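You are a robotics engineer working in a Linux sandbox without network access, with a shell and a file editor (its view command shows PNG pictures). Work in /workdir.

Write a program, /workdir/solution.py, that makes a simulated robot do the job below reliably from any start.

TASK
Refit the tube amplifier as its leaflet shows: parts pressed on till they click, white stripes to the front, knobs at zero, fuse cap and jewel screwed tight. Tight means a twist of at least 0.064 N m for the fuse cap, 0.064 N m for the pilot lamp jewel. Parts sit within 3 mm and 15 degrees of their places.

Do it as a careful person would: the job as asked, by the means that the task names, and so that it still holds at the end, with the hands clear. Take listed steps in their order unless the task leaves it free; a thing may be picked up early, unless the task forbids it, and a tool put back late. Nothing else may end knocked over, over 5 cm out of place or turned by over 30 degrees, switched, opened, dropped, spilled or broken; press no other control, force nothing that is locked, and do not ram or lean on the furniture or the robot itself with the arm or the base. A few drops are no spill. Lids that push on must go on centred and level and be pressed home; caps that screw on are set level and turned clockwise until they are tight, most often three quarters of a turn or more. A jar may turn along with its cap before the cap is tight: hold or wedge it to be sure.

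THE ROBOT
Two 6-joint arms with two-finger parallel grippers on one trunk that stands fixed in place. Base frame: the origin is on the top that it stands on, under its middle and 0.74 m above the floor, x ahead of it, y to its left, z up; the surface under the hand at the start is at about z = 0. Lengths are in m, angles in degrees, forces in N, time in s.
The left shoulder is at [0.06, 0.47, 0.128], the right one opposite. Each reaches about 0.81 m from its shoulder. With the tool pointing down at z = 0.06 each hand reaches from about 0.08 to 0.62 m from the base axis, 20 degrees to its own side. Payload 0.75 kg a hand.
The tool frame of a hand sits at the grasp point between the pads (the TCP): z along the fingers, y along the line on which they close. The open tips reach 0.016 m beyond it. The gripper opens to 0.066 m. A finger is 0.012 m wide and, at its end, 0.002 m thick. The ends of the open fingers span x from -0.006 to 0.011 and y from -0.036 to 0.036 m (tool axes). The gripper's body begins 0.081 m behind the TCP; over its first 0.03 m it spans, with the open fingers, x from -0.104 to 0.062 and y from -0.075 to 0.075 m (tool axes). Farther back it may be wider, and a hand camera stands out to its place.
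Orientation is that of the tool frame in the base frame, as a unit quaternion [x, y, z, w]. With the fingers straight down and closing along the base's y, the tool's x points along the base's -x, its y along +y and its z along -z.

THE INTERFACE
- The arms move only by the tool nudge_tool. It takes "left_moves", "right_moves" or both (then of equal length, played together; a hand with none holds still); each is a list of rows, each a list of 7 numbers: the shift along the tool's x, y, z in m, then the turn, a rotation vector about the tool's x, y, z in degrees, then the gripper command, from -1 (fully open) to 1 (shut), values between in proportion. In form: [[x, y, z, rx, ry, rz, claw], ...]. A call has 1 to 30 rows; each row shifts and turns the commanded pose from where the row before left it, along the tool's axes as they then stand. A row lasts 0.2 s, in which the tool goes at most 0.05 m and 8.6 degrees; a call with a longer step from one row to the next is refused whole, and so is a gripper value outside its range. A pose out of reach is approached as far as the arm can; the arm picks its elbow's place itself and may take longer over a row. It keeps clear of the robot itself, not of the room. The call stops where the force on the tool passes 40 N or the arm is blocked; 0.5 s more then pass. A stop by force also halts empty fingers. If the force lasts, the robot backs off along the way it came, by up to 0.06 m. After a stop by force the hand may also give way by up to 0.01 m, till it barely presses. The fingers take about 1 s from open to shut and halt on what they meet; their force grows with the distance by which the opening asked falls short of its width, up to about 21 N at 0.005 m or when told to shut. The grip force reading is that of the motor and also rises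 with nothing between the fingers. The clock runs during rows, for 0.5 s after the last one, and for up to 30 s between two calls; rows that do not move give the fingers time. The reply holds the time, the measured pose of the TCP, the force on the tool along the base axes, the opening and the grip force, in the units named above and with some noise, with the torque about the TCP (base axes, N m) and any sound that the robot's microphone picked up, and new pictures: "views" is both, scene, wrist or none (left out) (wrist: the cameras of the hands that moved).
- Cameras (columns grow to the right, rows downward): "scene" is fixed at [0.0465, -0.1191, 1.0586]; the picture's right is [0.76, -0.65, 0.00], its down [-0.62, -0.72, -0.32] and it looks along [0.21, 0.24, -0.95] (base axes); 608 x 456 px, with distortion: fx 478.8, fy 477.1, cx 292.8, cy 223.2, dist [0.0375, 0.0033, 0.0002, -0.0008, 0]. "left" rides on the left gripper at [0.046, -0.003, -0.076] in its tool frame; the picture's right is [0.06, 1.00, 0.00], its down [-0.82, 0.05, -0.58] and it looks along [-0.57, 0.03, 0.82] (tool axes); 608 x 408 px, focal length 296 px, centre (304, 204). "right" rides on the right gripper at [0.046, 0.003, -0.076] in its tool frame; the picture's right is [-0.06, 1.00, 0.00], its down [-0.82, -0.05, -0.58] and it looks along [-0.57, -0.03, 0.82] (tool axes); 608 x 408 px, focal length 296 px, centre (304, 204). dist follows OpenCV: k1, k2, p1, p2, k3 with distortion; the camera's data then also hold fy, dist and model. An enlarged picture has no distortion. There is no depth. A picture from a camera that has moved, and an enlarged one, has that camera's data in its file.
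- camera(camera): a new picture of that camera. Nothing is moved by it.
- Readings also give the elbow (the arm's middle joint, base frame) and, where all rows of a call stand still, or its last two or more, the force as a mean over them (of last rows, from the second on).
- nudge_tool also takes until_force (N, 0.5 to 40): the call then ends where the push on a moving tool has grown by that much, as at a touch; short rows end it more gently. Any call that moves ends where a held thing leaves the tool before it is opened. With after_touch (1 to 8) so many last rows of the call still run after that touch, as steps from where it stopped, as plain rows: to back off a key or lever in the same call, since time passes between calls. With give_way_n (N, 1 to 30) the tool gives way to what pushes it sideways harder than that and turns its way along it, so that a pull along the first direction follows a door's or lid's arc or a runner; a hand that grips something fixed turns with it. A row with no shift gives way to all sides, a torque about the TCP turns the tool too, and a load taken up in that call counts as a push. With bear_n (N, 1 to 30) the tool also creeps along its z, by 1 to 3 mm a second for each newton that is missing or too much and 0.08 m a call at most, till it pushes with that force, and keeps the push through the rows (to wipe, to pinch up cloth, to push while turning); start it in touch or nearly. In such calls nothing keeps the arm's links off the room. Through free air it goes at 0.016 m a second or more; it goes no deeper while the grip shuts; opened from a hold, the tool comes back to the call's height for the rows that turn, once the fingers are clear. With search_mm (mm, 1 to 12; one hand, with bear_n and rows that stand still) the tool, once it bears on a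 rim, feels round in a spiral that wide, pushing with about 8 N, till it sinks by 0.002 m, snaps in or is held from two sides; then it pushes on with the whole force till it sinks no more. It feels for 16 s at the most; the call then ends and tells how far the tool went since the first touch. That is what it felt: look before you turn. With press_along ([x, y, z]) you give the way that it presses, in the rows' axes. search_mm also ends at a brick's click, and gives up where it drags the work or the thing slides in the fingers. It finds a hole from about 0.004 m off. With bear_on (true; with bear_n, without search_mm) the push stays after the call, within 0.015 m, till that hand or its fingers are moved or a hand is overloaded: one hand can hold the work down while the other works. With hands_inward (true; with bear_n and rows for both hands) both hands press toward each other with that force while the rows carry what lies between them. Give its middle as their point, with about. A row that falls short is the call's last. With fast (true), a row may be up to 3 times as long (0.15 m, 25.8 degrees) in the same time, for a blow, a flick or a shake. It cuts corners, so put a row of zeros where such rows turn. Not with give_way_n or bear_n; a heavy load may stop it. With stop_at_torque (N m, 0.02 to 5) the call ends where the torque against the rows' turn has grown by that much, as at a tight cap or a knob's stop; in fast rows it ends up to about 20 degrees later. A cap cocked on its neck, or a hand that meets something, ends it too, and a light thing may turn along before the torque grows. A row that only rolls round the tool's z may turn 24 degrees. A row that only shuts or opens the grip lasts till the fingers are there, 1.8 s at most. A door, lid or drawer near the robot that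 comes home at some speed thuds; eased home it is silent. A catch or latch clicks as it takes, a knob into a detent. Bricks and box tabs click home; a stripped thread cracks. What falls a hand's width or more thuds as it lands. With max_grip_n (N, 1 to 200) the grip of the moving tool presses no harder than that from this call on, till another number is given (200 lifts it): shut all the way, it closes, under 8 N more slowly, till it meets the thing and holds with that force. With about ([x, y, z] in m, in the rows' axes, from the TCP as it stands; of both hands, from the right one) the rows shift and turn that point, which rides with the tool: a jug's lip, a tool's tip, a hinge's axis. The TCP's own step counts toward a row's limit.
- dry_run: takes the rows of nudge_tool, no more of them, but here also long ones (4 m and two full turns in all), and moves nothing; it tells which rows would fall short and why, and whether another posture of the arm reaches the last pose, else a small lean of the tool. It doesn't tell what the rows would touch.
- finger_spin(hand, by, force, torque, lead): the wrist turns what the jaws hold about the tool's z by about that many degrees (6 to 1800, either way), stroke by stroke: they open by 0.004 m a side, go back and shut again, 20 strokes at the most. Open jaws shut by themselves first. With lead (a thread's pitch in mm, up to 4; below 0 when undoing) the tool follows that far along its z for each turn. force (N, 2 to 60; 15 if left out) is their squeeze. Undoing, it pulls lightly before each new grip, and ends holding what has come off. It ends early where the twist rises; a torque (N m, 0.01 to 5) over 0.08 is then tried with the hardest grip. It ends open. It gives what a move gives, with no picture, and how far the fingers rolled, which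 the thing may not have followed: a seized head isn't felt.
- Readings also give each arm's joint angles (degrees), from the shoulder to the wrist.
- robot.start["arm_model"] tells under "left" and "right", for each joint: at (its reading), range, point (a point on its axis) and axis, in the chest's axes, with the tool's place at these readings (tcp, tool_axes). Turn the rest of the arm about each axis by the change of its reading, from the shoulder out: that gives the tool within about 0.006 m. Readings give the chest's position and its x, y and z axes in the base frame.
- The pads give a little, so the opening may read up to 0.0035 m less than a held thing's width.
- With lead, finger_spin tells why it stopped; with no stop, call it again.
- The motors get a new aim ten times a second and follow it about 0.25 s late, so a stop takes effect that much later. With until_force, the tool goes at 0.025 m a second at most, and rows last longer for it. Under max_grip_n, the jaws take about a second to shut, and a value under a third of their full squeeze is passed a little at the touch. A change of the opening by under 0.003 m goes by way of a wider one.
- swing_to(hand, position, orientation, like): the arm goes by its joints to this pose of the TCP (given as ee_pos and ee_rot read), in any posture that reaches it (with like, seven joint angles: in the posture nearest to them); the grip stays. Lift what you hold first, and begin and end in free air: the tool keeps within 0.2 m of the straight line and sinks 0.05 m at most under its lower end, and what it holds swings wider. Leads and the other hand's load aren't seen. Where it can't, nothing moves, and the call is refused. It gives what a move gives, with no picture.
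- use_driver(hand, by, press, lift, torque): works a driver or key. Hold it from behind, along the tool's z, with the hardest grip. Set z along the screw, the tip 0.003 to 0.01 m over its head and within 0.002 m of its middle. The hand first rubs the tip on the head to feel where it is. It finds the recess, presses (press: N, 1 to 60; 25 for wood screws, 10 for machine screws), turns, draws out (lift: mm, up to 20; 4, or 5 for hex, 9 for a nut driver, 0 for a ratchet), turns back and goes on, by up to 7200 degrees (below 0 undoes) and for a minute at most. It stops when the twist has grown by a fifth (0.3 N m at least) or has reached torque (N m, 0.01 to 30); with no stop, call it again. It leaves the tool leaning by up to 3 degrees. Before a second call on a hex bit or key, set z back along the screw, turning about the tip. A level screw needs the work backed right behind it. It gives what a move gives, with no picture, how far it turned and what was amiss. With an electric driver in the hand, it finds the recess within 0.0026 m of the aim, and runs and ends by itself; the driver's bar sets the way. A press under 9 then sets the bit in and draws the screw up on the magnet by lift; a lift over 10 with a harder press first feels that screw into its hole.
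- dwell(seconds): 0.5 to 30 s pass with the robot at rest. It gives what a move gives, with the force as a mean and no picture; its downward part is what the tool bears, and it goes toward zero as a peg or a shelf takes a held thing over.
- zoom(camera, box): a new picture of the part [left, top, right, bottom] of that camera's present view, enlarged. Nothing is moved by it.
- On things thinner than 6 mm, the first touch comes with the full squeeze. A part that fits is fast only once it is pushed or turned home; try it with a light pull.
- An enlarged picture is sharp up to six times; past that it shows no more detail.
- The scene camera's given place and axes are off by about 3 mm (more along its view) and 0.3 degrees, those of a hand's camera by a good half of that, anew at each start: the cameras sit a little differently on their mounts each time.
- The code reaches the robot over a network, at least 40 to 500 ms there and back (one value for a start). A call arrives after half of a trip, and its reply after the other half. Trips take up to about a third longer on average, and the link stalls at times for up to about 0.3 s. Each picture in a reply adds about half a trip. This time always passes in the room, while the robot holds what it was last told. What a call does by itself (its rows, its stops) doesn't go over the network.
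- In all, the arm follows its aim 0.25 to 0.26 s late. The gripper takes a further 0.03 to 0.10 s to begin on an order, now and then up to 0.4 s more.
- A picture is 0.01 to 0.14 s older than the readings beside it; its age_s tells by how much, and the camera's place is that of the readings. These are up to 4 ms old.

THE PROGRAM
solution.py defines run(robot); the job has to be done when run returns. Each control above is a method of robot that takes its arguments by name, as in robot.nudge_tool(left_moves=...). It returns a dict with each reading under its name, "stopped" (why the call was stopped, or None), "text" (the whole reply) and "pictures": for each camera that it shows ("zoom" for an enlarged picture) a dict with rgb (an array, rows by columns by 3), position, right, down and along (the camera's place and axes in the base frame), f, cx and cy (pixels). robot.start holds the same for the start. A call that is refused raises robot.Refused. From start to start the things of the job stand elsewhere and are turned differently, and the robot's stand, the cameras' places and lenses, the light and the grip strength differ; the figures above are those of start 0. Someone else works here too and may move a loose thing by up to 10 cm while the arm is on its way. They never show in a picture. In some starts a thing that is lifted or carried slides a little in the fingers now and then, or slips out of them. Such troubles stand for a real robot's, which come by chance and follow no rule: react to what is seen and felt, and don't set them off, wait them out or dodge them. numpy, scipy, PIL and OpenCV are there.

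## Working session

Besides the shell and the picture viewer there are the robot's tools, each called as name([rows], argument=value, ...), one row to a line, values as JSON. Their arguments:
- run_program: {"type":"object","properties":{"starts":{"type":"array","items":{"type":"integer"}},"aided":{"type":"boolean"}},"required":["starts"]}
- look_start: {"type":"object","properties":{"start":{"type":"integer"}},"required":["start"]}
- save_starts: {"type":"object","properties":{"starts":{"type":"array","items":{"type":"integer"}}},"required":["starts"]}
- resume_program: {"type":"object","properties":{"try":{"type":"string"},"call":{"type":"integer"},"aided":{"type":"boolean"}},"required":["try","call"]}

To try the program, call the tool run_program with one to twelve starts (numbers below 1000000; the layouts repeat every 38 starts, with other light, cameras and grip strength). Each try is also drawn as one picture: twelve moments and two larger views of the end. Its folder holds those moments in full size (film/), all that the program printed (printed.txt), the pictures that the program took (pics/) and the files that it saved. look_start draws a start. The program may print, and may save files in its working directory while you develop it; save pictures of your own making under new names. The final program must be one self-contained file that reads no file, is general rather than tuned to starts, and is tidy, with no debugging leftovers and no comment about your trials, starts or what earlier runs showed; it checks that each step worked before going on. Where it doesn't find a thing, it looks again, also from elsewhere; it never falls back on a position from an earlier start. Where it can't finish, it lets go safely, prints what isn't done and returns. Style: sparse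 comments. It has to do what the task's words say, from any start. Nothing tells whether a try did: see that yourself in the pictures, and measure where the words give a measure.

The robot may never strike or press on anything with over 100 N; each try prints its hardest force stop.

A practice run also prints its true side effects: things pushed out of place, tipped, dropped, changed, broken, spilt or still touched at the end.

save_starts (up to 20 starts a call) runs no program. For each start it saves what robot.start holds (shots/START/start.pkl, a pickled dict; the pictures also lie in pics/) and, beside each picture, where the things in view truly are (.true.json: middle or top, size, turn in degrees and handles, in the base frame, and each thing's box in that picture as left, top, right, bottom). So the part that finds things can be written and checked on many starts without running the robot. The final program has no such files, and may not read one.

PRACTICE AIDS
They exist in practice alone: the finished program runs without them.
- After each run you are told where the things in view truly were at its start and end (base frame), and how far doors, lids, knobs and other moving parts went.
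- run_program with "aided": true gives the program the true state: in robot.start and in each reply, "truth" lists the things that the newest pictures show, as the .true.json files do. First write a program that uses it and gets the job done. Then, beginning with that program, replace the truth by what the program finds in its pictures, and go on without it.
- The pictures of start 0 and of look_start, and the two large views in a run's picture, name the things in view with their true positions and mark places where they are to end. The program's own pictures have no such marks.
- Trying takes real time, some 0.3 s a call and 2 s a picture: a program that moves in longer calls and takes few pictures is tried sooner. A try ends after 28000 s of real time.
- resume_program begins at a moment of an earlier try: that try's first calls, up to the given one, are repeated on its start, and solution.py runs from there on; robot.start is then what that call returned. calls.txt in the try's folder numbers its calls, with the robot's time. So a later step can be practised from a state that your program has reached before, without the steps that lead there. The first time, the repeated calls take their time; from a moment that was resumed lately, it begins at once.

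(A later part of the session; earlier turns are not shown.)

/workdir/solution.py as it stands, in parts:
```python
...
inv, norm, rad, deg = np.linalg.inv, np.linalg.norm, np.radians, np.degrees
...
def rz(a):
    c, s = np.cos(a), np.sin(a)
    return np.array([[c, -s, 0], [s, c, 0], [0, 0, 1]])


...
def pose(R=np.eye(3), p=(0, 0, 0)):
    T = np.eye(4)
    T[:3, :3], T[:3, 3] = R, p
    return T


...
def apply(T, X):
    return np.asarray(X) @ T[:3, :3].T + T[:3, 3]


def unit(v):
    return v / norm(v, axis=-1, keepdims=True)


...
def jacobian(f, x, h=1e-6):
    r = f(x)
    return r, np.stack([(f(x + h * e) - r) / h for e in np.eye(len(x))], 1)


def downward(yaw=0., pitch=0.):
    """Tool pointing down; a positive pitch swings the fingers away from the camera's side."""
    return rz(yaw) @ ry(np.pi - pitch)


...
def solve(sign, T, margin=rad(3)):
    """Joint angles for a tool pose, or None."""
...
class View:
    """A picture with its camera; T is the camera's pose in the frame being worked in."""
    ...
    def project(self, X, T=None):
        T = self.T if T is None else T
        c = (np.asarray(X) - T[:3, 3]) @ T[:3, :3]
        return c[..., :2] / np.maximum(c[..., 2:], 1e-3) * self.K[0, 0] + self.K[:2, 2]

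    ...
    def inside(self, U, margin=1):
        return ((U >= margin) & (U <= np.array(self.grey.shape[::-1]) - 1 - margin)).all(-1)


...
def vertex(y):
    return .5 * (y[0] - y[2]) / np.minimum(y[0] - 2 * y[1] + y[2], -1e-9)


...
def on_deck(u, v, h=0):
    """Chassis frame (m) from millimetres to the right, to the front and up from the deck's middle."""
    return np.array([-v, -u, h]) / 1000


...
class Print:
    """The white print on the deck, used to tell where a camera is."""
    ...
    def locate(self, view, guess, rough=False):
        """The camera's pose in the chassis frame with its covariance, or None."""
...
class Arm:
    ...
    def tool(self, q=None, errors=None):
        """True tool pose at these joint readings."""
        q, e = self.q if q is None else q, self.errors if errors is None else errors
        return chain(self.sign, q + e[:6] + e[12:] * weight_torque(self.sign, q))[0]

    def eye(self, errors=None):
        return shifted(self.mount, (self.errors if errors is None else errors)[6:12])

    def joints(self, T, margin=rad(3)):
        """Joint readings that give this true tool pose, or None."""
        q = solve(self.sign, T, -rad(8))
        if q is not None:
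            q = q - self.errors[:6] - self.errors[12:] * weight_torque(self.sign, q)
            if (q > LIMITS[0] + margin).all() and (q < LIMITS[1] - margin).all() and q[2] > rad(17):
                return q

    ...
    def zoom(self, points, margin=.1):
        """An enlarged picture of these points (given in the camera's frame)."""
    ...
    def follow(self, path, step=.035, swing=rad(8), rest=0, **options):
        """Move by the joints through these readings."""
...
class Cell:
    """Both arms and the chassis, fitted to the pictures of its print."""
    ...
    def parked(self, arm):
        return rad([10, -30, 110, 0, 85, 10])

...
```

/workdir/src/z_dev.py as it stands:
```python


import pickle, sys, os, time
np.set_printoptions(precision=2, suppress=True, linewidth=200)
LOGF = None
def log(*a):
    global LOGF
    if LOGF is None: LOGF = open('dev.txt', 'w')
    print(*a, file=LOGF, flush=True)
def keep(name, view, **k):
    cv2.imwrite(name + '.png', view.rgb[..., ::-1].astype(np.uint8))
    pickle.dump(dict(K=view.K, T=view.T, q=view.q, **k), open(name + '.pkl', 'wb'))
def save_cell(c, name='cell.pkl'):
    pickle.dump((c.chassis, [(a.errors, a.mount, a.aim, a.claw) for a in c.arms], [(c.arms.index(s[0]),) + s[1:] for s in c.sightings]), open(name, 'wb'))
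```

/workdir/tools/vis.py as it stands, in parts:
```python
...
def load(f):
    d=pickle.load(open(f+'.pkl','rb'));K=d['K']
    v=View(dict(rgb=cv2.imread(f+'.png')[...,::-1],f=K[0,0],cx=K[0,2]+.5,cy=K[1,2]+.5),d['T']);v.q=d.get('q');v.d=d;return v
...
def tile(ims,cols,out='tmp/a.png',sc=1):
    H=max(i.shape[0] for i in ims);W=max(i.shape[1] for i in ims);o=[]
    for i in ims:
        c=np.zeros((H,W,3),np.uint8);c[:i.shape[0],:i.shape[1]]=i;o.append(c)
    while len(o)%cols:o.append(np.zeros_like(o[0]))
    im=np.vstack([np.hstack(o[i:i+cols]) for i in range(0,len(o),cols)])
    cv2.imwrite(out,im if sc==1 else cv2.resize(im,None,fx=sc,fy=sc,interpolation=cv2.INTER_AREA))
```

View /workdir/tmp/a.png

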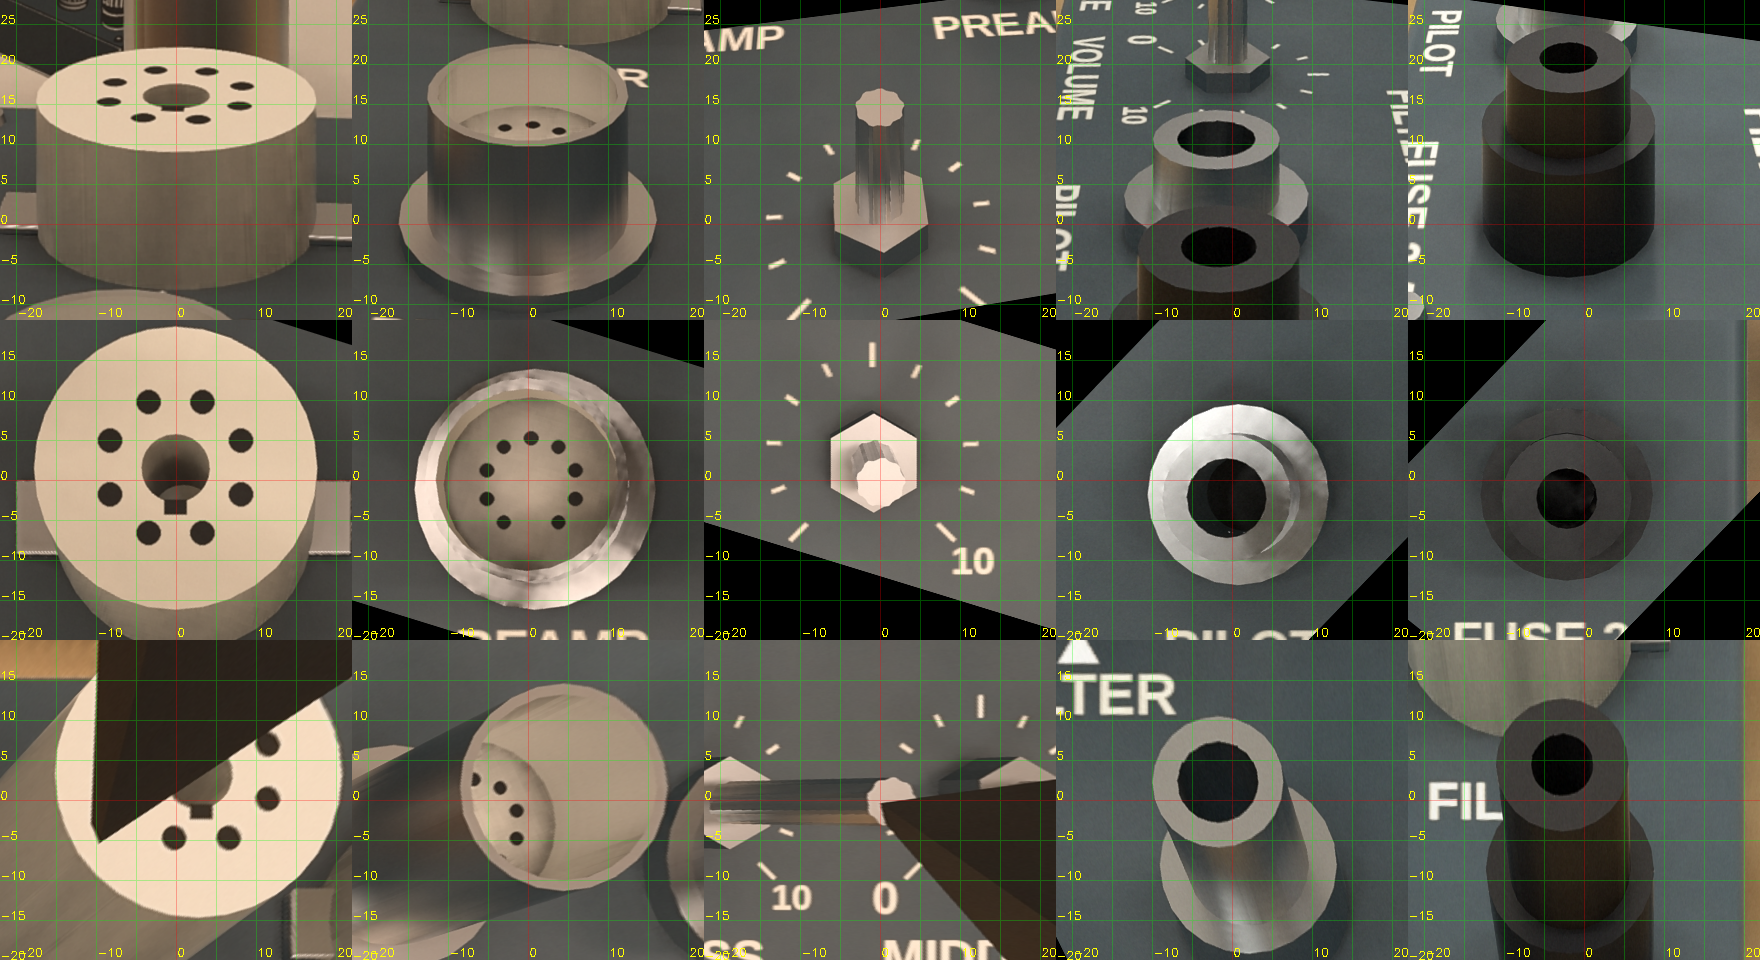

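```bash
cd /workdir; cat > tmp/circ.py <<'E'
import sys; sys.path.insert(0,'tools')
from vis import *
from scipy.ndimage import map_coordinates
P=Print();V=[]
for d in pickle.load(open('tmp/ba.pkl','rb')):
    v=View(d['pic'],d['T']);f=P.locate(v,d['T'])
    if f and f[2]>20: v.T=f[0];V.append(v)
Z=[load(f'runs/008_start15/{a}{i}{n}') for a,ns in(('a',['oct','nov','shaft']),('b',['oct','pil','fus'])) for i in range(3) for n in ns]
print(len(V))
th=np.linspace(0,2*np.pi,40,endpoint=False)
def circ(x): return np.stack([-(x[1]+x[3]*np.sin(th)),-(x[0]+x[3]*np.cos(th)),x[2]+0*th],1)/1000
def fit(x,V,sgn,R0=1.2):
    x=np.array(x,float)
    for R in(R0,R0*.7,.5,.4):
        obs=[]
        for v in V:
            U=v.project(circ(x));t=unit(np.roll(U,-1,0)-np.roll(U,1,0));n=t[:,::-1]*[1,-1];n*=np.sign(((U-U.mean(0))*n).sum(1))[:,None]
            k=v.K[0,0]/norm(v.T[:3,3]-circ(x)[0])/1000;r=max(R*k,1.5);s=np.linspace(-r-.5,r+.5,21)
            if not v.inside(U,3).all(): continue
            g=map_coordinates(v.grey,(U[:,None]+s[:,None]*n[:,None]).T[::-1],order=1).T;g=np.gradient(g,s,axis=1);g=g*sgn if sgn else abs(g)
            j=g[:,1:-1].argmax(1)+1;i=np.arange(len(U));o=s[j]+vertex(np.array([g[i,j-1],g[i,j],g[i,j+1]])).clip(-1,1)*(s[1]-s[0])
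            ok=g[i,j]>(6 if v.K[0,0]<300 else 1.5)
            if ok.mean()>.5: obs.append((v,U+o[:,None]*n,n,ok/max(.3,.07*k)))
        for it in range(3):
            r,J=jacobian(lambda y:np.concatenate([((v.project(circ(y))-U)*n).sum(1)*w for v,U,n,w in obs]),x,1e-4);w=1/(1+(r/1.5)**2)**2
            x-=np.linalg.solve(J.T@(J*w[:,None]),J.T@(w*r))
    return x,len(obs),np.median(abs(r)).round(2)
for n,x,s in [('pow1',(-112,-56,15.5,4.2),1),('pow2',(-52,-56,15.5,4.2),1),('rec',(8,-56,15.5,4.2),1),('f1',(58,12,15.5,4.2),1),('f2',(116,12,15.5,4.2),1),
  ('pow1',(-112,-56,15.5,17.5),-1),('pow2',(-52,-56,15.5,17.5),-1),('rec',(8,-56,15.5,17.5),-1),('f1',(58,12,15.5,17.5),-1),('f2',(116,12,15.5,17.5),-1),
  ('n1',(-112,10,1,16),-1),('n2',(-57,10,1,16),-1),('n3',(-2,10,1,16),-1),('pil',(82.5,66,11,5),1),('fus',(124,66,21.5,3.6),1)]:
    print(n,*fit(x,V,s))
for n,x,s in [('pow1',(-112,-56,15.5,4.2),1),('pow1',(-112,-56,15.5,17.5),-1),('f2',(116,12,15.5,4.2),1),('n',(-112,10,16.5,12.5),0),('n',(-112,10,16.5,11.3),0),('nf',(-112,10,1,16),0),('sh',(-84,66,14.5,3),0),('pil',(82.5,66,11,5),1),('pil',(82.5,66,11,8),0),('pil',(82.5,66,3.5,11.5),0),('fus',(124,66,21.5,3.6),1),('fus',(124,66,21.5,7.8),0),('fus',(124,66,12,10.8),0)]:
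    try: print('Z',n,*fit(x,Z,s,.8))
    except Exception as e: print(n,e)
v=[w for w in V if norm(w.T[:3,3]-[-.05,-.1,.2])<.2]
ims=[]
for w in sorted(V,key=lambda w:abs(w.T[1,3]+.1)+abs(w.T[0,3]+.1))[:2]+sorted(V,key=lambda w:abs(w.T[1,3]-.1)+abs(w.T[0,3]-.05))[:1]:
    im=(255*(w.rgb/255)**.6).astype(np.uint8)[...,::-1].copy()
    for lo,hi in [((-148,-93,-56),(148,93,0)),((62,-72,0),(140,-40,62)),((72,-86,0),(130,-26,52))]:
        c=np.array([on_deck(a,b,h) for a in(lo[0],hi[0]) for b in(lo[1],hi[1]) for h in(lo[2],hi[2])]);U=w.project(c)
        for i in range(8):
            for k in(1,2,4):
                if i<i^k: cv2.line(im,np.int32(U[i]),np.int32(U[i^k]),(0,255,0))
    ims.append(im[::-1,::-1])
tile(ims,3)
E
python3 tmp/circ.py
cat > tmp/e.py <<'E'
def aimat(arm,target,yaw,pitch,dist,slant):
    R=downward(rad(yaw),rad(pitch));eye=target-dist*rz(rad(yaw))@[np.sin(rad(slant)),0,-np.cos(rad(slant))]
    return pose(R,eye-R@arm.mount[:3,3])
def ball(arm,p,r):
    c=apply(inv(arm.tool()@arm.eye()),p);return c+r*np.r_[np.eye(3),-np.eye(3)]
def load_cell(c,f):
    c.chassis,A,S=pickle.load(open(f,'rb'))
    for a,x in zip(c.arms,A): a.errors,a.mount=x[:2]
    c.sightings=[(c.arms[s[0]],)+s[1:] for s in S]
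def run(robot):
    c=Cell(robot);load_cell(c,'/workdir/runs/008_start15/cell.pkl');L,R=c.arms
    for a in c.arms:a.follow([c.parked(a)])
    def shot(arm,tag,p,r,yaw,pitch=35,dist=.2,slant=62):
        T=aimat(arm,np.array(p),yaw,pitch,dist,slant);q=arm.joints(T);log(tag,T[:3,3],q)
        if q is None: return
        h=c.parked(arm);h[0]=q[0]
        arm.follow([h,q],rest=5);keep(tag,arm.zoom(ball(arm,p,r)),p=p);arm.follow([h])
    shot(L,'pow',[.457,.383,.06],.055,-10,35,.22,58)
    shot(L,'rec',[.457,.277,.06],.05,-35,35,.22,50)
    shot(L,'pre',[.349,.383,.045],.035,0,35,.2,55)
    shot(L,'fuse',[.295,.277,.025],.018,-25,35,.18,58)
    shot(L,'cap',[.137,.345,.04],.045,-70,20,.24,45)
    shot(L,'cap2',[.2,.337,.04],.045,-150,35,.2,55)
    shot(L,'bulb',[.174,.106,.014],.018,-80,35,.17,58)
    L.follow([c.parked(L)])
    shot(R,'shield',[.489,-.135,.032],.038,30,35,.2,58)
    shot(R,'knob',[.137,-.058,.01],.014,85,35,.17,58)
    shot(R,'fcap',[.317,-.174,.014],.018,10,35,.17,55)
    shot(R,'jew',[.43,-.16,.014],.06,20,20,.22,45)
E
cat src/[a-d]*.py src/z_dev.py tmp/e.py > solution.py
```

```text
73
pow1 [-112.    -55.78   15.67    3.94] 53 0.68
pow2 [-52.02 -55.78  15.68   3.92] 66 0.6
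rec [  7.96 -55.76  15.65   3.9 ] 69 0.57
f1 [57.91 12.17 15.74  3.94] 61 0.59
f2 [115.78  12.12  15.73   3.97] 58 0.5
pow1 [-111.99  -55.81   15.73   17.67] 54 0.4
pow2 [-52.02 -55.81  15.7   17.66] 67 0.4
rec [  7.93 -55.78  15.7   17.65] 70 0.4
f1 [57.89 12.12 15.74 17.64] 65 0.38
f2 [115.76  12.11  15.72  17.63] 55 0.39
n1 [-111.98   10.19    1.75   16.01] 46 0.45
n2 [-57.    10.15   1.8   16.06] 57 0.54
n3 [-2.06 10.17  1.79 16.03] 65 0.57
pil [82.86 68.05 10.74  4.63] 58 0.55
fus [124.75  67.91  19.86   3.39] 50 1.01
Z pow1 [-112.03  -55.78   15.76    4.2 ] 3 0.45
Z pow1 [-112.04  -55.77   15.76   17.48] 3 0.5
Z f2 [115.75  12.13  15.7    4.21] 3 0.57
Z n [-112.04   10.18   16.74   12.48] 3 0.46
Z n [-112.     10.14   16.71   11.17] 3 0.61
Z nf [-112.03   10.17    1.72   15.96] 3 0.52
Z sh [-84.03  66.1   14.72   2.95] 3 1.05
Z pil [82.55 65.89 11.14  5.04] 3 2.99
Z pil [82.45 66.06 11.03  7.92] 3 3.15
Z pil [82.59 66.07  3.64 11.45] 3 3.54
Z fus [124.09  66.04  21.68   3.58] 5 2.0
Z fus [123.99  66.01  21.43   7.71] 4 2.73
Z fus [124.14  65.92  12.06  10.79] 4 2.86
```

run_program(starts=[15])

```text
start 15: the program ran to its end; ended at 77 s after 35 calls; force stops 0; side effects: none; picture: runs/009_start15/film.png
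truly, at the start (base frame, m): cartridge fuse middle [0.295, 0.277, 0.02], turned 90.0 degrees; power tube middle [0.457, 0.383, 0.057], turned -70.0 degrees; power tube middle [0.403, 0.277, 0.057], turned -125.0 degrees; rectifier tube middle [0.457, 0.277, 0.052], turned -40.0 degrees; filter capacitor middle [0.2, 0.337, 0.038], turned -40.0 degrees; filter capacitor middle [0.137, 0.345, 0.038], turned -157.0 degrees; preamp tube middle [0.403, 0.33, 0.042], turned -90.0 degrees; tube shield middle [0.489, -0.135, 0.032], turned -67.0 degrees; preamp tube middle [0.349, 0.383, 0.042], turned -50.0 degrees; tube shield middle [0.485, 0.179, 0.032], turned -162.0 degrees; preamp tube middle [0.349, 0.277, 0.042], turned -10.0 degrees; tube shield middle [0.518, -0.063, 0.032], turned -58.0 degrees; amplifier knob middle [0.137, -0.058, 0.01], turned -145.0 degrees; amplifier knob middle [0.239, -0.114, 0.01], turned -75.0 degrees; amplifier knob middle [0.29, -0.117, 0.01], turned -92.0 degrees; amplifier knob middle [0.211, -0.186, 0.01], turned -119.0 degrees
truly, at the end (base frame, m): cartridge fuse middle [0.295, 0.277, 0.02], turned 90.0 degrees; power tube middle [0.457, 0.383, 0.057], turned -70.0 degrees; power tube middle [0.403, 0.277, 0.057], turned -125.0 degrees; rectifier tube middle [0.457, 0.277, 0.052], turned -40.0 degrees; filter capacitor middle [0.2, 0.337, 0.038], turned -40.0 degrees; filter capacitor middle [0.137, 0.345, 0.038], turned -157.0 degrees; preamp tube middle [0.403, 0.33, 0.042], turned -90.0 degrees; tube shield middle [0.489, -0.135, 0.032], turned -67.0 degrees; preamp tube middle [0.349, 0.383, 0.042], turned -50.0 degrees; tube shield middle [0.485, 0.179, 0.032], turned -162.0 degrees; preamp tube middle [0.349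, 0.277, 0.042], turned -10.0 degrees; tube shield middle [0.518, -0.063, 0.032], turned -58.0 degrees; amplifier knob middle [0.137, -0.058, 0.01], turned -145.0 degrees; amplifier knob middle [0.239, -0.114, 0.01], turned -75.0 degrees; amplifier knob middle [0.29, -0.117, 0.01], turned -92.0 degrees; amplifier knob middle [0.211, -0.186, 0.01], turned -119.0 degrees
```

View /workdir/tmp/a.png

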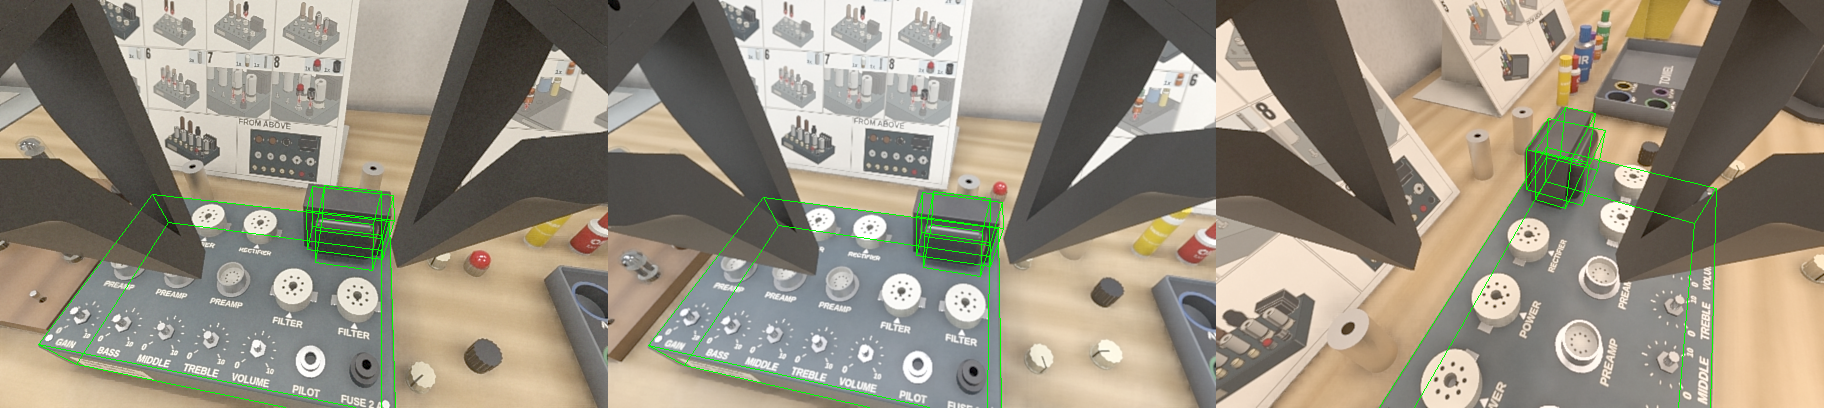

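```bash
cd /workdir && ls && cat src/a_geom.py && cat runs/009_start15/dev.txt && ls runs/009_start15
```

```text
pics
runs
shots
solution.py
src
start0
tmp
tools
import cv2
import numpy as np
from scipy.spatial.transform import Rotation as Rot

inv, norm, rad, deg = np.linalg.inv, np.linalg.norm, np.radians, np.degrees
UP = np.array([0., 0, 1])


def rx(a):
    c, s = np.cos(a), np.sin(a)
    return np.array([[1, 0, 0], [0, c, -s], [0, s, c]])


def ry(a):
    c, s = np.cos(a), np.sin(a)
    return np.array([[c, 0, s], [0, 1, 0], [-s, 0, c]])


def rz(a):
    c, s = np.cos(a), np.sin(a)
    return np.array([[c, -s, 0], [s, c, 0], [0, 0, 1]])


def turn(v):
    return cv2.Rodrigues(np.array(v, float))[0]


def rotvec(R):
    v = np.array([R[2, 1] - R[1, 2], R[0, 2] - R[2, 0], R[1, 0] - R[0, 1]]) / 2
    s, c = norm(v), (np.trace(R) - 1) / 2
    if c < -.9:
        return Rot.from_matrix(R).as_rotvec()
    return v * np.arctan2(s, c) / s if s > 1e-12 else v


def pose(R=np.eye(3), p=(0, 0, 0)):
    T = np.eye(4)
    T[:3, :3], T[:3, 3] = R, p
    return T


def shifted(T, x):
    return pose(turn(x[:3]) @ T[:3, :3], T[:3, 3] + x[3:])


def moved(T, d):
    return pose(T[:3, :3], T[:3, 3] + d)


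def gap(A, B):
    return np.r_[rotvec(A[:3, :3] @ B[:3, :3].T), A[:3, 3] - B[:3, 3]]


def apply(T, X):
    return np.asarray(X) @ T[:3, :3].T + T[:3, 3]


def unit(v):
    return v / norm(v, axis=-1, keepdims=True)


def wrap(a):
    return (a + np.pi) % (2 * np.pi) - np.pi


def jacobian(f, x, h=1e-6):
    r = f(x)
    return r, np.stack([(f(x + h * e) - r) / h for e in np.eye(len(x))], 1)


def downward(yaw=0., pitch=0.):
    """Tool pointing down; a positive pitch swings the fingers away from the camera's side."""
    return rz(yaw) @ ry(np.pi - pitch)


# ---------------------------------------------------------------- arm geometry

LIMITS = rad([[-175, -104, 2, -175, -105, -175], [175, 70, 178, 175, 126, 175]])
UPPER, FORE, HAND = np.array([.0596, 0, .3]), .3, .1998


def shoulder(sign):
    return np.array([.06, -.47 * sign, .128])


def chain(sign, q):
    """Tool pose, elbow, wrist and the joint axes."""
    A = rz(sign * q[0]) @ ry(q[1])
    B = A @ ry(q[2])
    C = B @ rz(sign * q[3]) @ ry(q[4])
    elbow = shoulder(sign) + A @ UPPER
    wrist = elbow + FORE * B[:, 2]
    axes = np.array([sign * UP, A[:, 1], A[:, 1], sign * B[:, 2], C[:, 1], sign * C[:, 2]])
    return pose(C @ rz(sign * q[5]), wrist + HAND * C[:, 2]), elbow, wrist, axes


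def solve(sign, T, margin=rad(3)):
    """Joint angles for a tool pose, or None."""
    w = T[:3, 3] - HAND * T[:3, 2] - shoulder(sign)
    waist, upper, bend = np.arctan2(w[1], w[0]), norm(UPPER), np.arctan2(UPPER[0], UPPER[2])
    c = (w @ w - upper ** 2 - FORE ** 2) / (2 * upper * FORE)
    if abs(c) > .995:
        return None
    e = np.arccos(c)
    lift = np.arctan2(norm(w[:2]), w[2]) - np.arctan2(FORE * np.sin(e), upper + FORE * c) - bend
    M = (rz(waist) @ ry(lift + e + bend)).T @ T[:3, :3]
    q = np.array([sign * waist, lift, e + bend, sign * np.arctan2(M[1, 2], M[0, 2]),
                  np.arccos(np.clip(M[2, 2], -1, 1)), sign * np.arctan2(M[2, 1], -M[2, 0])])
    ok = (q > LIMITS[0] + margin).all() and (q < LIMITS[1] - margin).all()
    return q if ok and q[4] > rad(15) and abs(q[3]) < rad(115) else None


def weight_torque(sign, q):
    T, elbow, wrist, axes = chain(sign, q)
    base = shoulder(sign)
    hand = .7 * apply(T, [-.01, 0, -.12])
    fore = .35 * (elbow + wrist)
    upper = .8 * (.3 * base + .7 * elbow)
    lever = np.array([0 * base, hand + fore + upper - 2.2 * base, hand + fore - 1.4 * elbow] + [hand - .7 * wrist] * 3)
    return 9.8 * (lever[:, 0] * axes[:, 1] - lever[:, 1] * axes[:, 0])
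pow [0.35 0.4  0.14] [ 0.25 -0.5   2.46 -0.05  0.55  0.18]
rec [0.39 0.33 0.17] [ 0.31 -0.32  2.24  0.31  0.64 -0.43]
pre [0.27 0.39 0.12] [ 0.74 -0.74  2.66 -0.52  0.81  1.09]
fuse [0.23 0.31 0.08] [ 1.02 -0.61  2.74 -0.6   0.56  1.1 ]
cap [0.11 0.44 0.15] [-0.99 -1.19  2.61  0.33  1.91 -2.09]
cap2 [0.27 0.38 0.12] [ 0.12 -0.03  2.11  0.38  1.56 -2.54]
bulb [0.17 0.17 0.07] [ 1.14 -0.25  2.55  0.58  0.26 -0.7 ]
shield [ 0.41 -0.18  0.1 ] [ 0.74  0.09  2.03 -0.31  0.46  0.39]
knob [ 0.13 -0.12  0.06] None
fcap [ 0.26 -0.19  0.08] [ 1.25 -0.04  2.32 -0.85  0.77  1.62]
jew [ 0.35 -0.19  0.11] [ 0.84  0.02  1.99 -0.24  0.86  0.57]
bulb.pkl
bulb.png
calls.txt
cap.pkl
cap.png
cap2.pkl
cap2.png
dev.txt
fcap.pkl
fcap.png
film
film.png
fuse.pkl
fuse.png
jew.pkl
jew.png
pics
pow.pkl
pow.png
pre.pkl
pre.png
printed.txt
rec.pkl
rec.png
shield.pkl
shield.png
solution.py
```

```bash
cd /workdir && cat src/b_print.py src/c_arm.py
```

```text
# ---------------------------------------------------------------- pictures

class View:
    """A picture with its camera; T is the camera's pose in the frame being worked in."""

    def __init__(self, pic, T):
        self.rgb = pic['rgb'].astype(np.float32)
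        self.grey = self.rgb.mean(2)
        self.K = np.array([[pic['f'], 0, pic['cx'] - .5], [0, pic['f'], pic['cy'] - .5], [0, 0, 1]])
        self.T = T

    def project(self, X, T=None):
        T = self.T if T is None else T
        c = (np.asarray(X) - T[:3, 3]) @ T[:3, :3]
        return c[..., :2] / np.maximum(c[..., 2:], 1e-3) * self.K[0, 0] + self.K[:2, 2]

    def rays(self, U):
        U = (np.asarray(U) - self.K[:2, 2]) / self.K[0, 0]
        return unit(np.concatenate([U, np.ones_like(U[..., :1])], -1) @ self.T[:3, :3].T)

    def inside(self, U, margin=1):
        return ((U >= margin) & (U <= np.array(self.grey.shape[::-1]) - 1 - margin)).all(-1)


def reported(pic):
    return pose(Rot.from_matrix(np.array([pic['right'], pic['down'], pic['along']]).T).as_matrix(), pic['position'])


def vertex(y):
    return .5 * (y[0] - y[2]) / np.minimum(y[0] - 2 * y[1] + y[2], -1e-9)


# ---------------------------------------------------------------- the chassis and its print

DECK = .056
DIALS, FRONT_ROW = [-125, -84, -43, -2, 39], 66
WORDS = [('POWER', -112.3, -28.3, 7.73), ('POWER', -52.3, -28.3, 7.73), ('RECTIFIER', 7.8, -28.35, 6.63),
         ('PREAMP', -112.2, 31.55, 7.3), ('PREAMP', -57.15, 31.55, 7.3), ('PREAMP', -2.1, 31.5, 7.3),
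         ('FILTER', 57.7, 39.5, 7.58), ('FILTER', 115.6, 39.5, 7.58), ('GAIN', -125.1, 88.55, 7.2),
         ('BASS', -84.2, 88.55, 7.2), ('MIDDLE', -43.25, 88.55, 7.44), ('TREBLE', -2.3, 88.55, 7.44),
         ('VOLUME', 38.75, 88.4, 7.11), ('PILOT', 82.65, 88.4, 7.2), ('FUSE 2', 121.15, 88.45, 6.96)]
ARROWS = [(-112, -35.1), (-52, -35.1), (8, -35.1), (57.9, 32.75), (115.8, 32.75)]
ADVANCE = dict(zip('ABCDEFGILMNOPRSTUVW 012', [.722, .722, .722, .722, .667, .611, .778, .278, .611, .833, .722, .778,
                                               .667, .722, .667, .611, .722, .667, .944, .278, .556, .556, .556]))


def on_deck(u, v, h=0):
    """Chassis frame (m) from millimetres to the right, to the front and up from the deck's middle."""
    return np.array([-v, -u, h]) / 1000


def lettering(text, em):
    out = np.zeros((round(.7 * em), round(sum(ADVANCE[c] for c in text) * em)), np.float32)
    x = 0
    for c in text:
        if c != ' ':
            glyph = cv2.putText(np.zeros((200, 200), np.uint8), c, (30, 160), cv2.FONT_HERSHEY_SIMPLEX, 5, 255, 25)
            a, b, w, h = cv2.boundingRect(glyph)
            i = round(x + em * (.01 if c in 'ATVW' else .04 if c in 'COGS012' else .067))
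            j = round(x + em * (ADVANCE[c] - (.067 if c in 'IMNU' else .01 if c in 'ATVW' else .035)))
            out[:, i:j] = cv2.resize(glyph[b:b + h, a:a + w], (j - i, len(out)), interpolation=cv2.INTER_AREA) / 255
        x += ADVANCE[c] * em
    return out


class Print:
    """The white print on the deck, used to tell where a camera is."""
    U, V = 180, 125

    def __init__(self):
        s = 12
        sheet = np.zeros((2 * self.V * s, 2 * self.U * s), np.float32)

        def fill(points):
            cv2.fillConvexPoly(sheet, np.int32(np.round(((np.array(points) + [self.U, self.V]) * s - .5) * 16)), 1., shift=4)

        def write(text, u, v, em):
            w = lettering(text, em * s)
            x, y = round((u + self.U) * s - w.shape[1] / 2), round((v + self.V) * s - w.shape[0] / 2)
            sheet[y:y + w.shape[0], x:x + w.shape[1]] = w
            return w.shape[1] / s

        self.large, self.small = [], []
        for text, u, v, em in WORDS:
            w = write(text, u, v, em)
            self.large.append((u, v, w / 2 + 1, 4))
            self.small += [(u + k * w / 4, v, w / 4 + .5, 3.8) for k in (-1, 1)]
        for u, v in ARROWS:
            fill([(u, v - 2.9), (u + 3.3, v + 2.7), (u - 3.3, v + 2.7)])
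            self.small.append((u, v + .8, 5, 3))
        for u in DIALS:
            write('0', u - 14, 79.9, 6.9)
            write('10', u + 13.2, 79.9, 5.7)
            for k in range(-5, 6):
                d = np.array([np.sin(rad(27 * k)), -np.cos(rad(27 * k))])
                n, c, r = d[::-1] * [.45, -.45], np.array([u, FRONT_ROW + .05]), 14.5 if k % 5 else 15.6
                fill([c + 12.2 * d + n, c + r * d + n, c + r * d - n, c + 12.2 * d - n])
            self.large += [(u, 53, 13, 4.5), (u, 79.3, 17, 4.8)]
            self.small += [(u, 53.2, 8, 3.8), (u - 12.7, 64, 3.3, 8.5), (u + 12.7, 64, 3.3, 8.5),
                           (u - 12.4, 78.7, 4.8, 5), (u + 12.4, 78.7, 5, 5)]
        self.sheets = {k: cv2.GaussianBlur(cv2.resize(sheet, None, fx=k / s, fy=k / s, interpolation=cv2.INTER_AREA),
                                           (0, 0), max(.7, .45 * k)) for k in (1, 2, 4)}

    @staticmethod
    def flatten(view, T, s, U, V):
        A = np.array([[0, -1 / s, V - .5 / s], [-1 / s, 0, U - .5 / s], [0, 0, 1000]]) / 1000
        H = view.K @ inv(T)[:3][:, [0, 1, 3]] @ A
        return cv2.warpPerspective(view.grey, H, (2 * U * s, 2 * V * s), flags=cv2.WARP_INVERSE_MAP | cv2.INTER_CUBIC), H

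    def match(self, view, T, s, patches, reach, least):
        flat, H = self.flatten(view, T, s, self.U, self.V)
        r, X, U = int(np.ceil(reach * s)), [], []
        for u, v, a, b in patches:
            x0, x1, y0, y1 = [round(t * s) for t in (u - a + self.U, u + a + self.U, v - b + self.V, v + b + self.V)]
            h = H @ np.array([[x0, x1, x0, x1], [y0, y0, y1, y1], [1, 1, 1, 1]])
            if h[2].min() <= 0 or not view.inside((h[:2] / h[2]).T).all():
                continue
            m = cv2.matchTemplate(flat[y0 - r:y1 + r, x0 - r:x1 + r], self.sheets[s][y0:y1, x0:x1], cv2.TM_CCOEFF_NORMED)
            _, score, _, (j, k) = cv2.minMaxLoc(m)
            if score > least and 0 < j < 2 * r and 0 < k < 2 * r:
                c = np.array([x0 + x1 - 1, y0 + y1 - 1]) / 2
                h = H @ np.r_[c + [j - r + vertex(m[k, j - 1:j + 2]), k - r + vertex(m[k - 1:k + 2, j])], 1]
                U.append(h[:2] / h[2])
                X.append(on_deck((c[0] + .5) / s - self.U, (c[1] + .5) / s - self.V))
        return np.array(X), np.array(U)

    def locate(self, view, guess, rough=False):
        """The camera's pose in the chassis frame with its covariance, or None."""
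        stages = [(1, self.large, 16, .6, 1.5), (2, self.large, 6, .6, .7)] if rough else [(2, self.large, 5, .7, .5)]
        sigma = np.repeat([.05, .01] if rough else [.006, .002], 3)
        T = guess
        for s, patches, reach, least, noise in stages + [(2, self.small, 2.5, .7, .3), (4, self.small, 1, .75, .12)]:
            X, U = self.match(view, T, s, patches, reach, least)
            if len(X) < (3 if patches is self.large else 5):
                if rough or patches is self.small:
                    return None
                continue
            noise *= (view.K[0, 0] / 296) ** .8
            for scale in (32, 16, 8, 4, 2, 2, 2):
                r, J = jacobian(lambda x: (view.project(X, shifted(T, x)) - U).ravel() / noise, np.zeros(6))
                miss = norm(r.reshape(-1, 2), axis=1)
                w = np.repeat((1 + (miss / scale) ** 2) ** -2, 2)
                A = J.T @ (J * w[:, None])
                T = shifted(T, -np.linalg.solve(A + np.diag(sigma ** -2), J.T @ (w * r) + gap(T, guess) / sigma ** 2))
        good = (miss < 3).sum()
        if good < max(10 if rough else 5, .65 * len(miss)):
            return None
        return T, inv(A + np.diag(sigma ** -2) / 100), good

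    def search(self, view):
        """Rough pose of the chassis in the view's frame."""
        def band(im):
            im = cv2.GaussianBlur(im, (0, 0), 2)
            return cv2.resize(im - cv2.GaussianBlur(im, (0, 0), 6), None, fx=.5, fy=.5, interpolation=cv2.INTER_AREA)

        marks, found = band(self.sheets[1][25:-25, 25:-25]), []
        for yaw in range(-42, 43, 3):
            C = pose(rz(rad(yaw)), [.36, .03, DECK])
            flat = self.flatten(view, inv(C) @ view.T, 1, 340, 270)[0]
            ground = cv2.morphologyEx(flat, cv2.MORPH_OPEN, np.ones((5, 5)))
            thin = np.clip((flat - ground) / (np.abs(ground) + .12 * view.grey.mean()), 0, .6)
            _, score, _, (j, k) = cv2.minMaxLoc(cv2.matchTemplate(band(thin), marks, cv2.TM_CCORR))
            found.append((score, C @ pose(p=on_deck(2 * j + 155 - 340, 2 * k + 100 - 270))))
        return [C for _, C in sorted(found, key=lambda t: -t[0])[:4]]


# ---------------------------------------------------------------- the arms

# Unknowns of an arm: joint offsets, turn and shift of its camera, sag of the joints under weight.
SPREAD = np.r_[.015, .015, .02, .03, .03, .04, [.003] * 3, [.002] * 3, 1e-6, .002, .004, .004, .006, 1e-6]
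SLACK = rad([.16, .6, .5, .08, .22, .2])


class Arm:
    def __init__(self, robot, side):
        self.robot, self.side, self.sign = robot, side, 1 if side == 'right' else -1
        self.errors = np.zeros(len(SPREAD))
        self.claw = -1.
        self.read(robot.start)
        self.aim = self.reading
        self.mount = inv(self.reading) @ reported(robot.start['pictures'][side])

    def read(self, reply):
        get = lambda key: np.array(reply[f'{self.side}_{key}'])
        self.reply, self.width, self.force = reply, float(get('width')), get('wrist_force')
        told, T = rad(np.delete(get('joint angles'), 2)), pose(Rot.from_quat(get('ee_rot')).as_matrix(), get('ee_pos'))

        def misfit(q):
            F, elbow = chain(self.sign, q)[:2]
            return np.r_[(q - told) / .0005, gap(F, T) / np.repeat([.0006, .0001], 3), (elbow - get('elbow')) / .0002]

        r, J = jacobian(misfit, told)
        self.q = told - np.linalg.lstsq(J, r, rcond=None)[0]
        self.reading = chain(self.sign, self.q)[0]

    def tool(self, q=None, errors=None):
        """True tool pose at these joint readings."""
        q, e = self.q if q is None else q, self.errors if errors is None else errors
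        return chain(self.sign, q + e[:6] + e[12:] * weight_torque(self.sign, q))[0]

    def eye(self, errors=None):
        return shifted(self.mount, (self.errors if errors is None else errors)[6:12])

    def joints(self, T, margin=rad(3)):
        """Joint readings that give this true tool pose, or None."""
        q = solve(self.sign, T, -rad(8))
        if q is not None:
            q = q - self.errors[:6] - self.errors[12:] * weight_torque(self.sign, q)
            if (q > LIMITS[0] + margin).all() and (q < LIMITS[1] - margin).all() and q[2] > rad(17):
                return q

    def nearest(self, T, q):
        for _ in range(3):
            r, J = jacobian(lambda x: gap(chain(self.sign, x)[0], T), q)
            q = q - np.linalg.solve(J.T @ J + 1e-7 * np.eye(6), J.T @ r)
        return q

    def view(self, pic):
        q = self.nearest(reported(pic) @ inv(self.mount), self.q)
        view = View(pic, self.tool(q) @ self.eye())
        view.q = q
        return view

    def look(self):
        return self.view(self.robot.camera(camera=self.side)['pictures'][self.side])

    def zoom(self, points, margin=.1):
        """An enlarged picture of these points (given in the camera's frame)."""
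        U = points[:, :2] / np.maximum(points[:, 2:], 1e-3) * self.lens['f'] + [self.lens['cx'], self.lens['cy']]
        size = np.array(self.lens['rgb'].shape[1::-1])
        half = size / 2 * np.clip((np.ptp(U, axis=0) * (1 + margin) / size).max(), 1 / 6, .98)
        middle = np.clip((U.min(0) + U.max(0)) / 2, half, size - half)
        box = [int(v) for v in np.r_[middle - half, middle + half]]
        return self.view(self.robot.zoom(camera=self.side, box=box)['pictures']['zoom'])

    @property
    def lens(self):
        return self.robot.start['pictures'][self.side]

    def send(self, aims, **options):
        """Run through these aims (poses as the motors read them), a row each."""
        for i in range(0, len(aims), 30):
            rows, last = [], self.aim
            for T in aims[i:i + 30]:
                D = inv(last) @ T
                rows.append([*map(float, D[:3, 3]), *map(float, deg(rotvec(D[:3, :3]))), float(self.claw)])
                last = T
            self.aim = last
            self.read(self.robot.nudge_tool(**{self.side + '_moves': rows}, **options))
            if self.reply['stopped']:
                self.aim = self.reading
                return False
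        return True

    def droop(self, q):
        return weight_torque(self.sign, q) * rad([0, .125, 0, 0, 0, 0])

    def follow(self, path, step=.035, swing=rad(8), rest=0, **options):
        """Move by the joints through these readings."""
        aims, last = [], self.nearest(self.aim, self.q)
        for q in path:
            q = q - self.droop(q)
            d = gap(chain(self.sign, q)[0], chain(self.sign, last)[0])
            n = int(max(norm(d[3:]) / step, norm(d[:3]) / swing, np.abs(q - last).max() / swing)) + 1
            while True:
                leg = [chain(self.sign, last + (q - last) * k / n)[0] for k in range(n + 1)]
                steps = np.array([gap(b, a) for a, b in zip(leg, leg[1:])])
                if norm(steps[:, 3:], axis=1).max() < .048 and norm(steps[:, :3], axis=1).max() < rad(8.4):
                    break
                n += 1
            aims += leg[1:]
            last = q
        return self.send(aims + aims[-1:] * rest, **options)

    def grip(self, opening, **options):
        self.claw = float(np.clip(1 - 2 * opening / .066, -1, 1))
        self.send([self.aim], **options)
```

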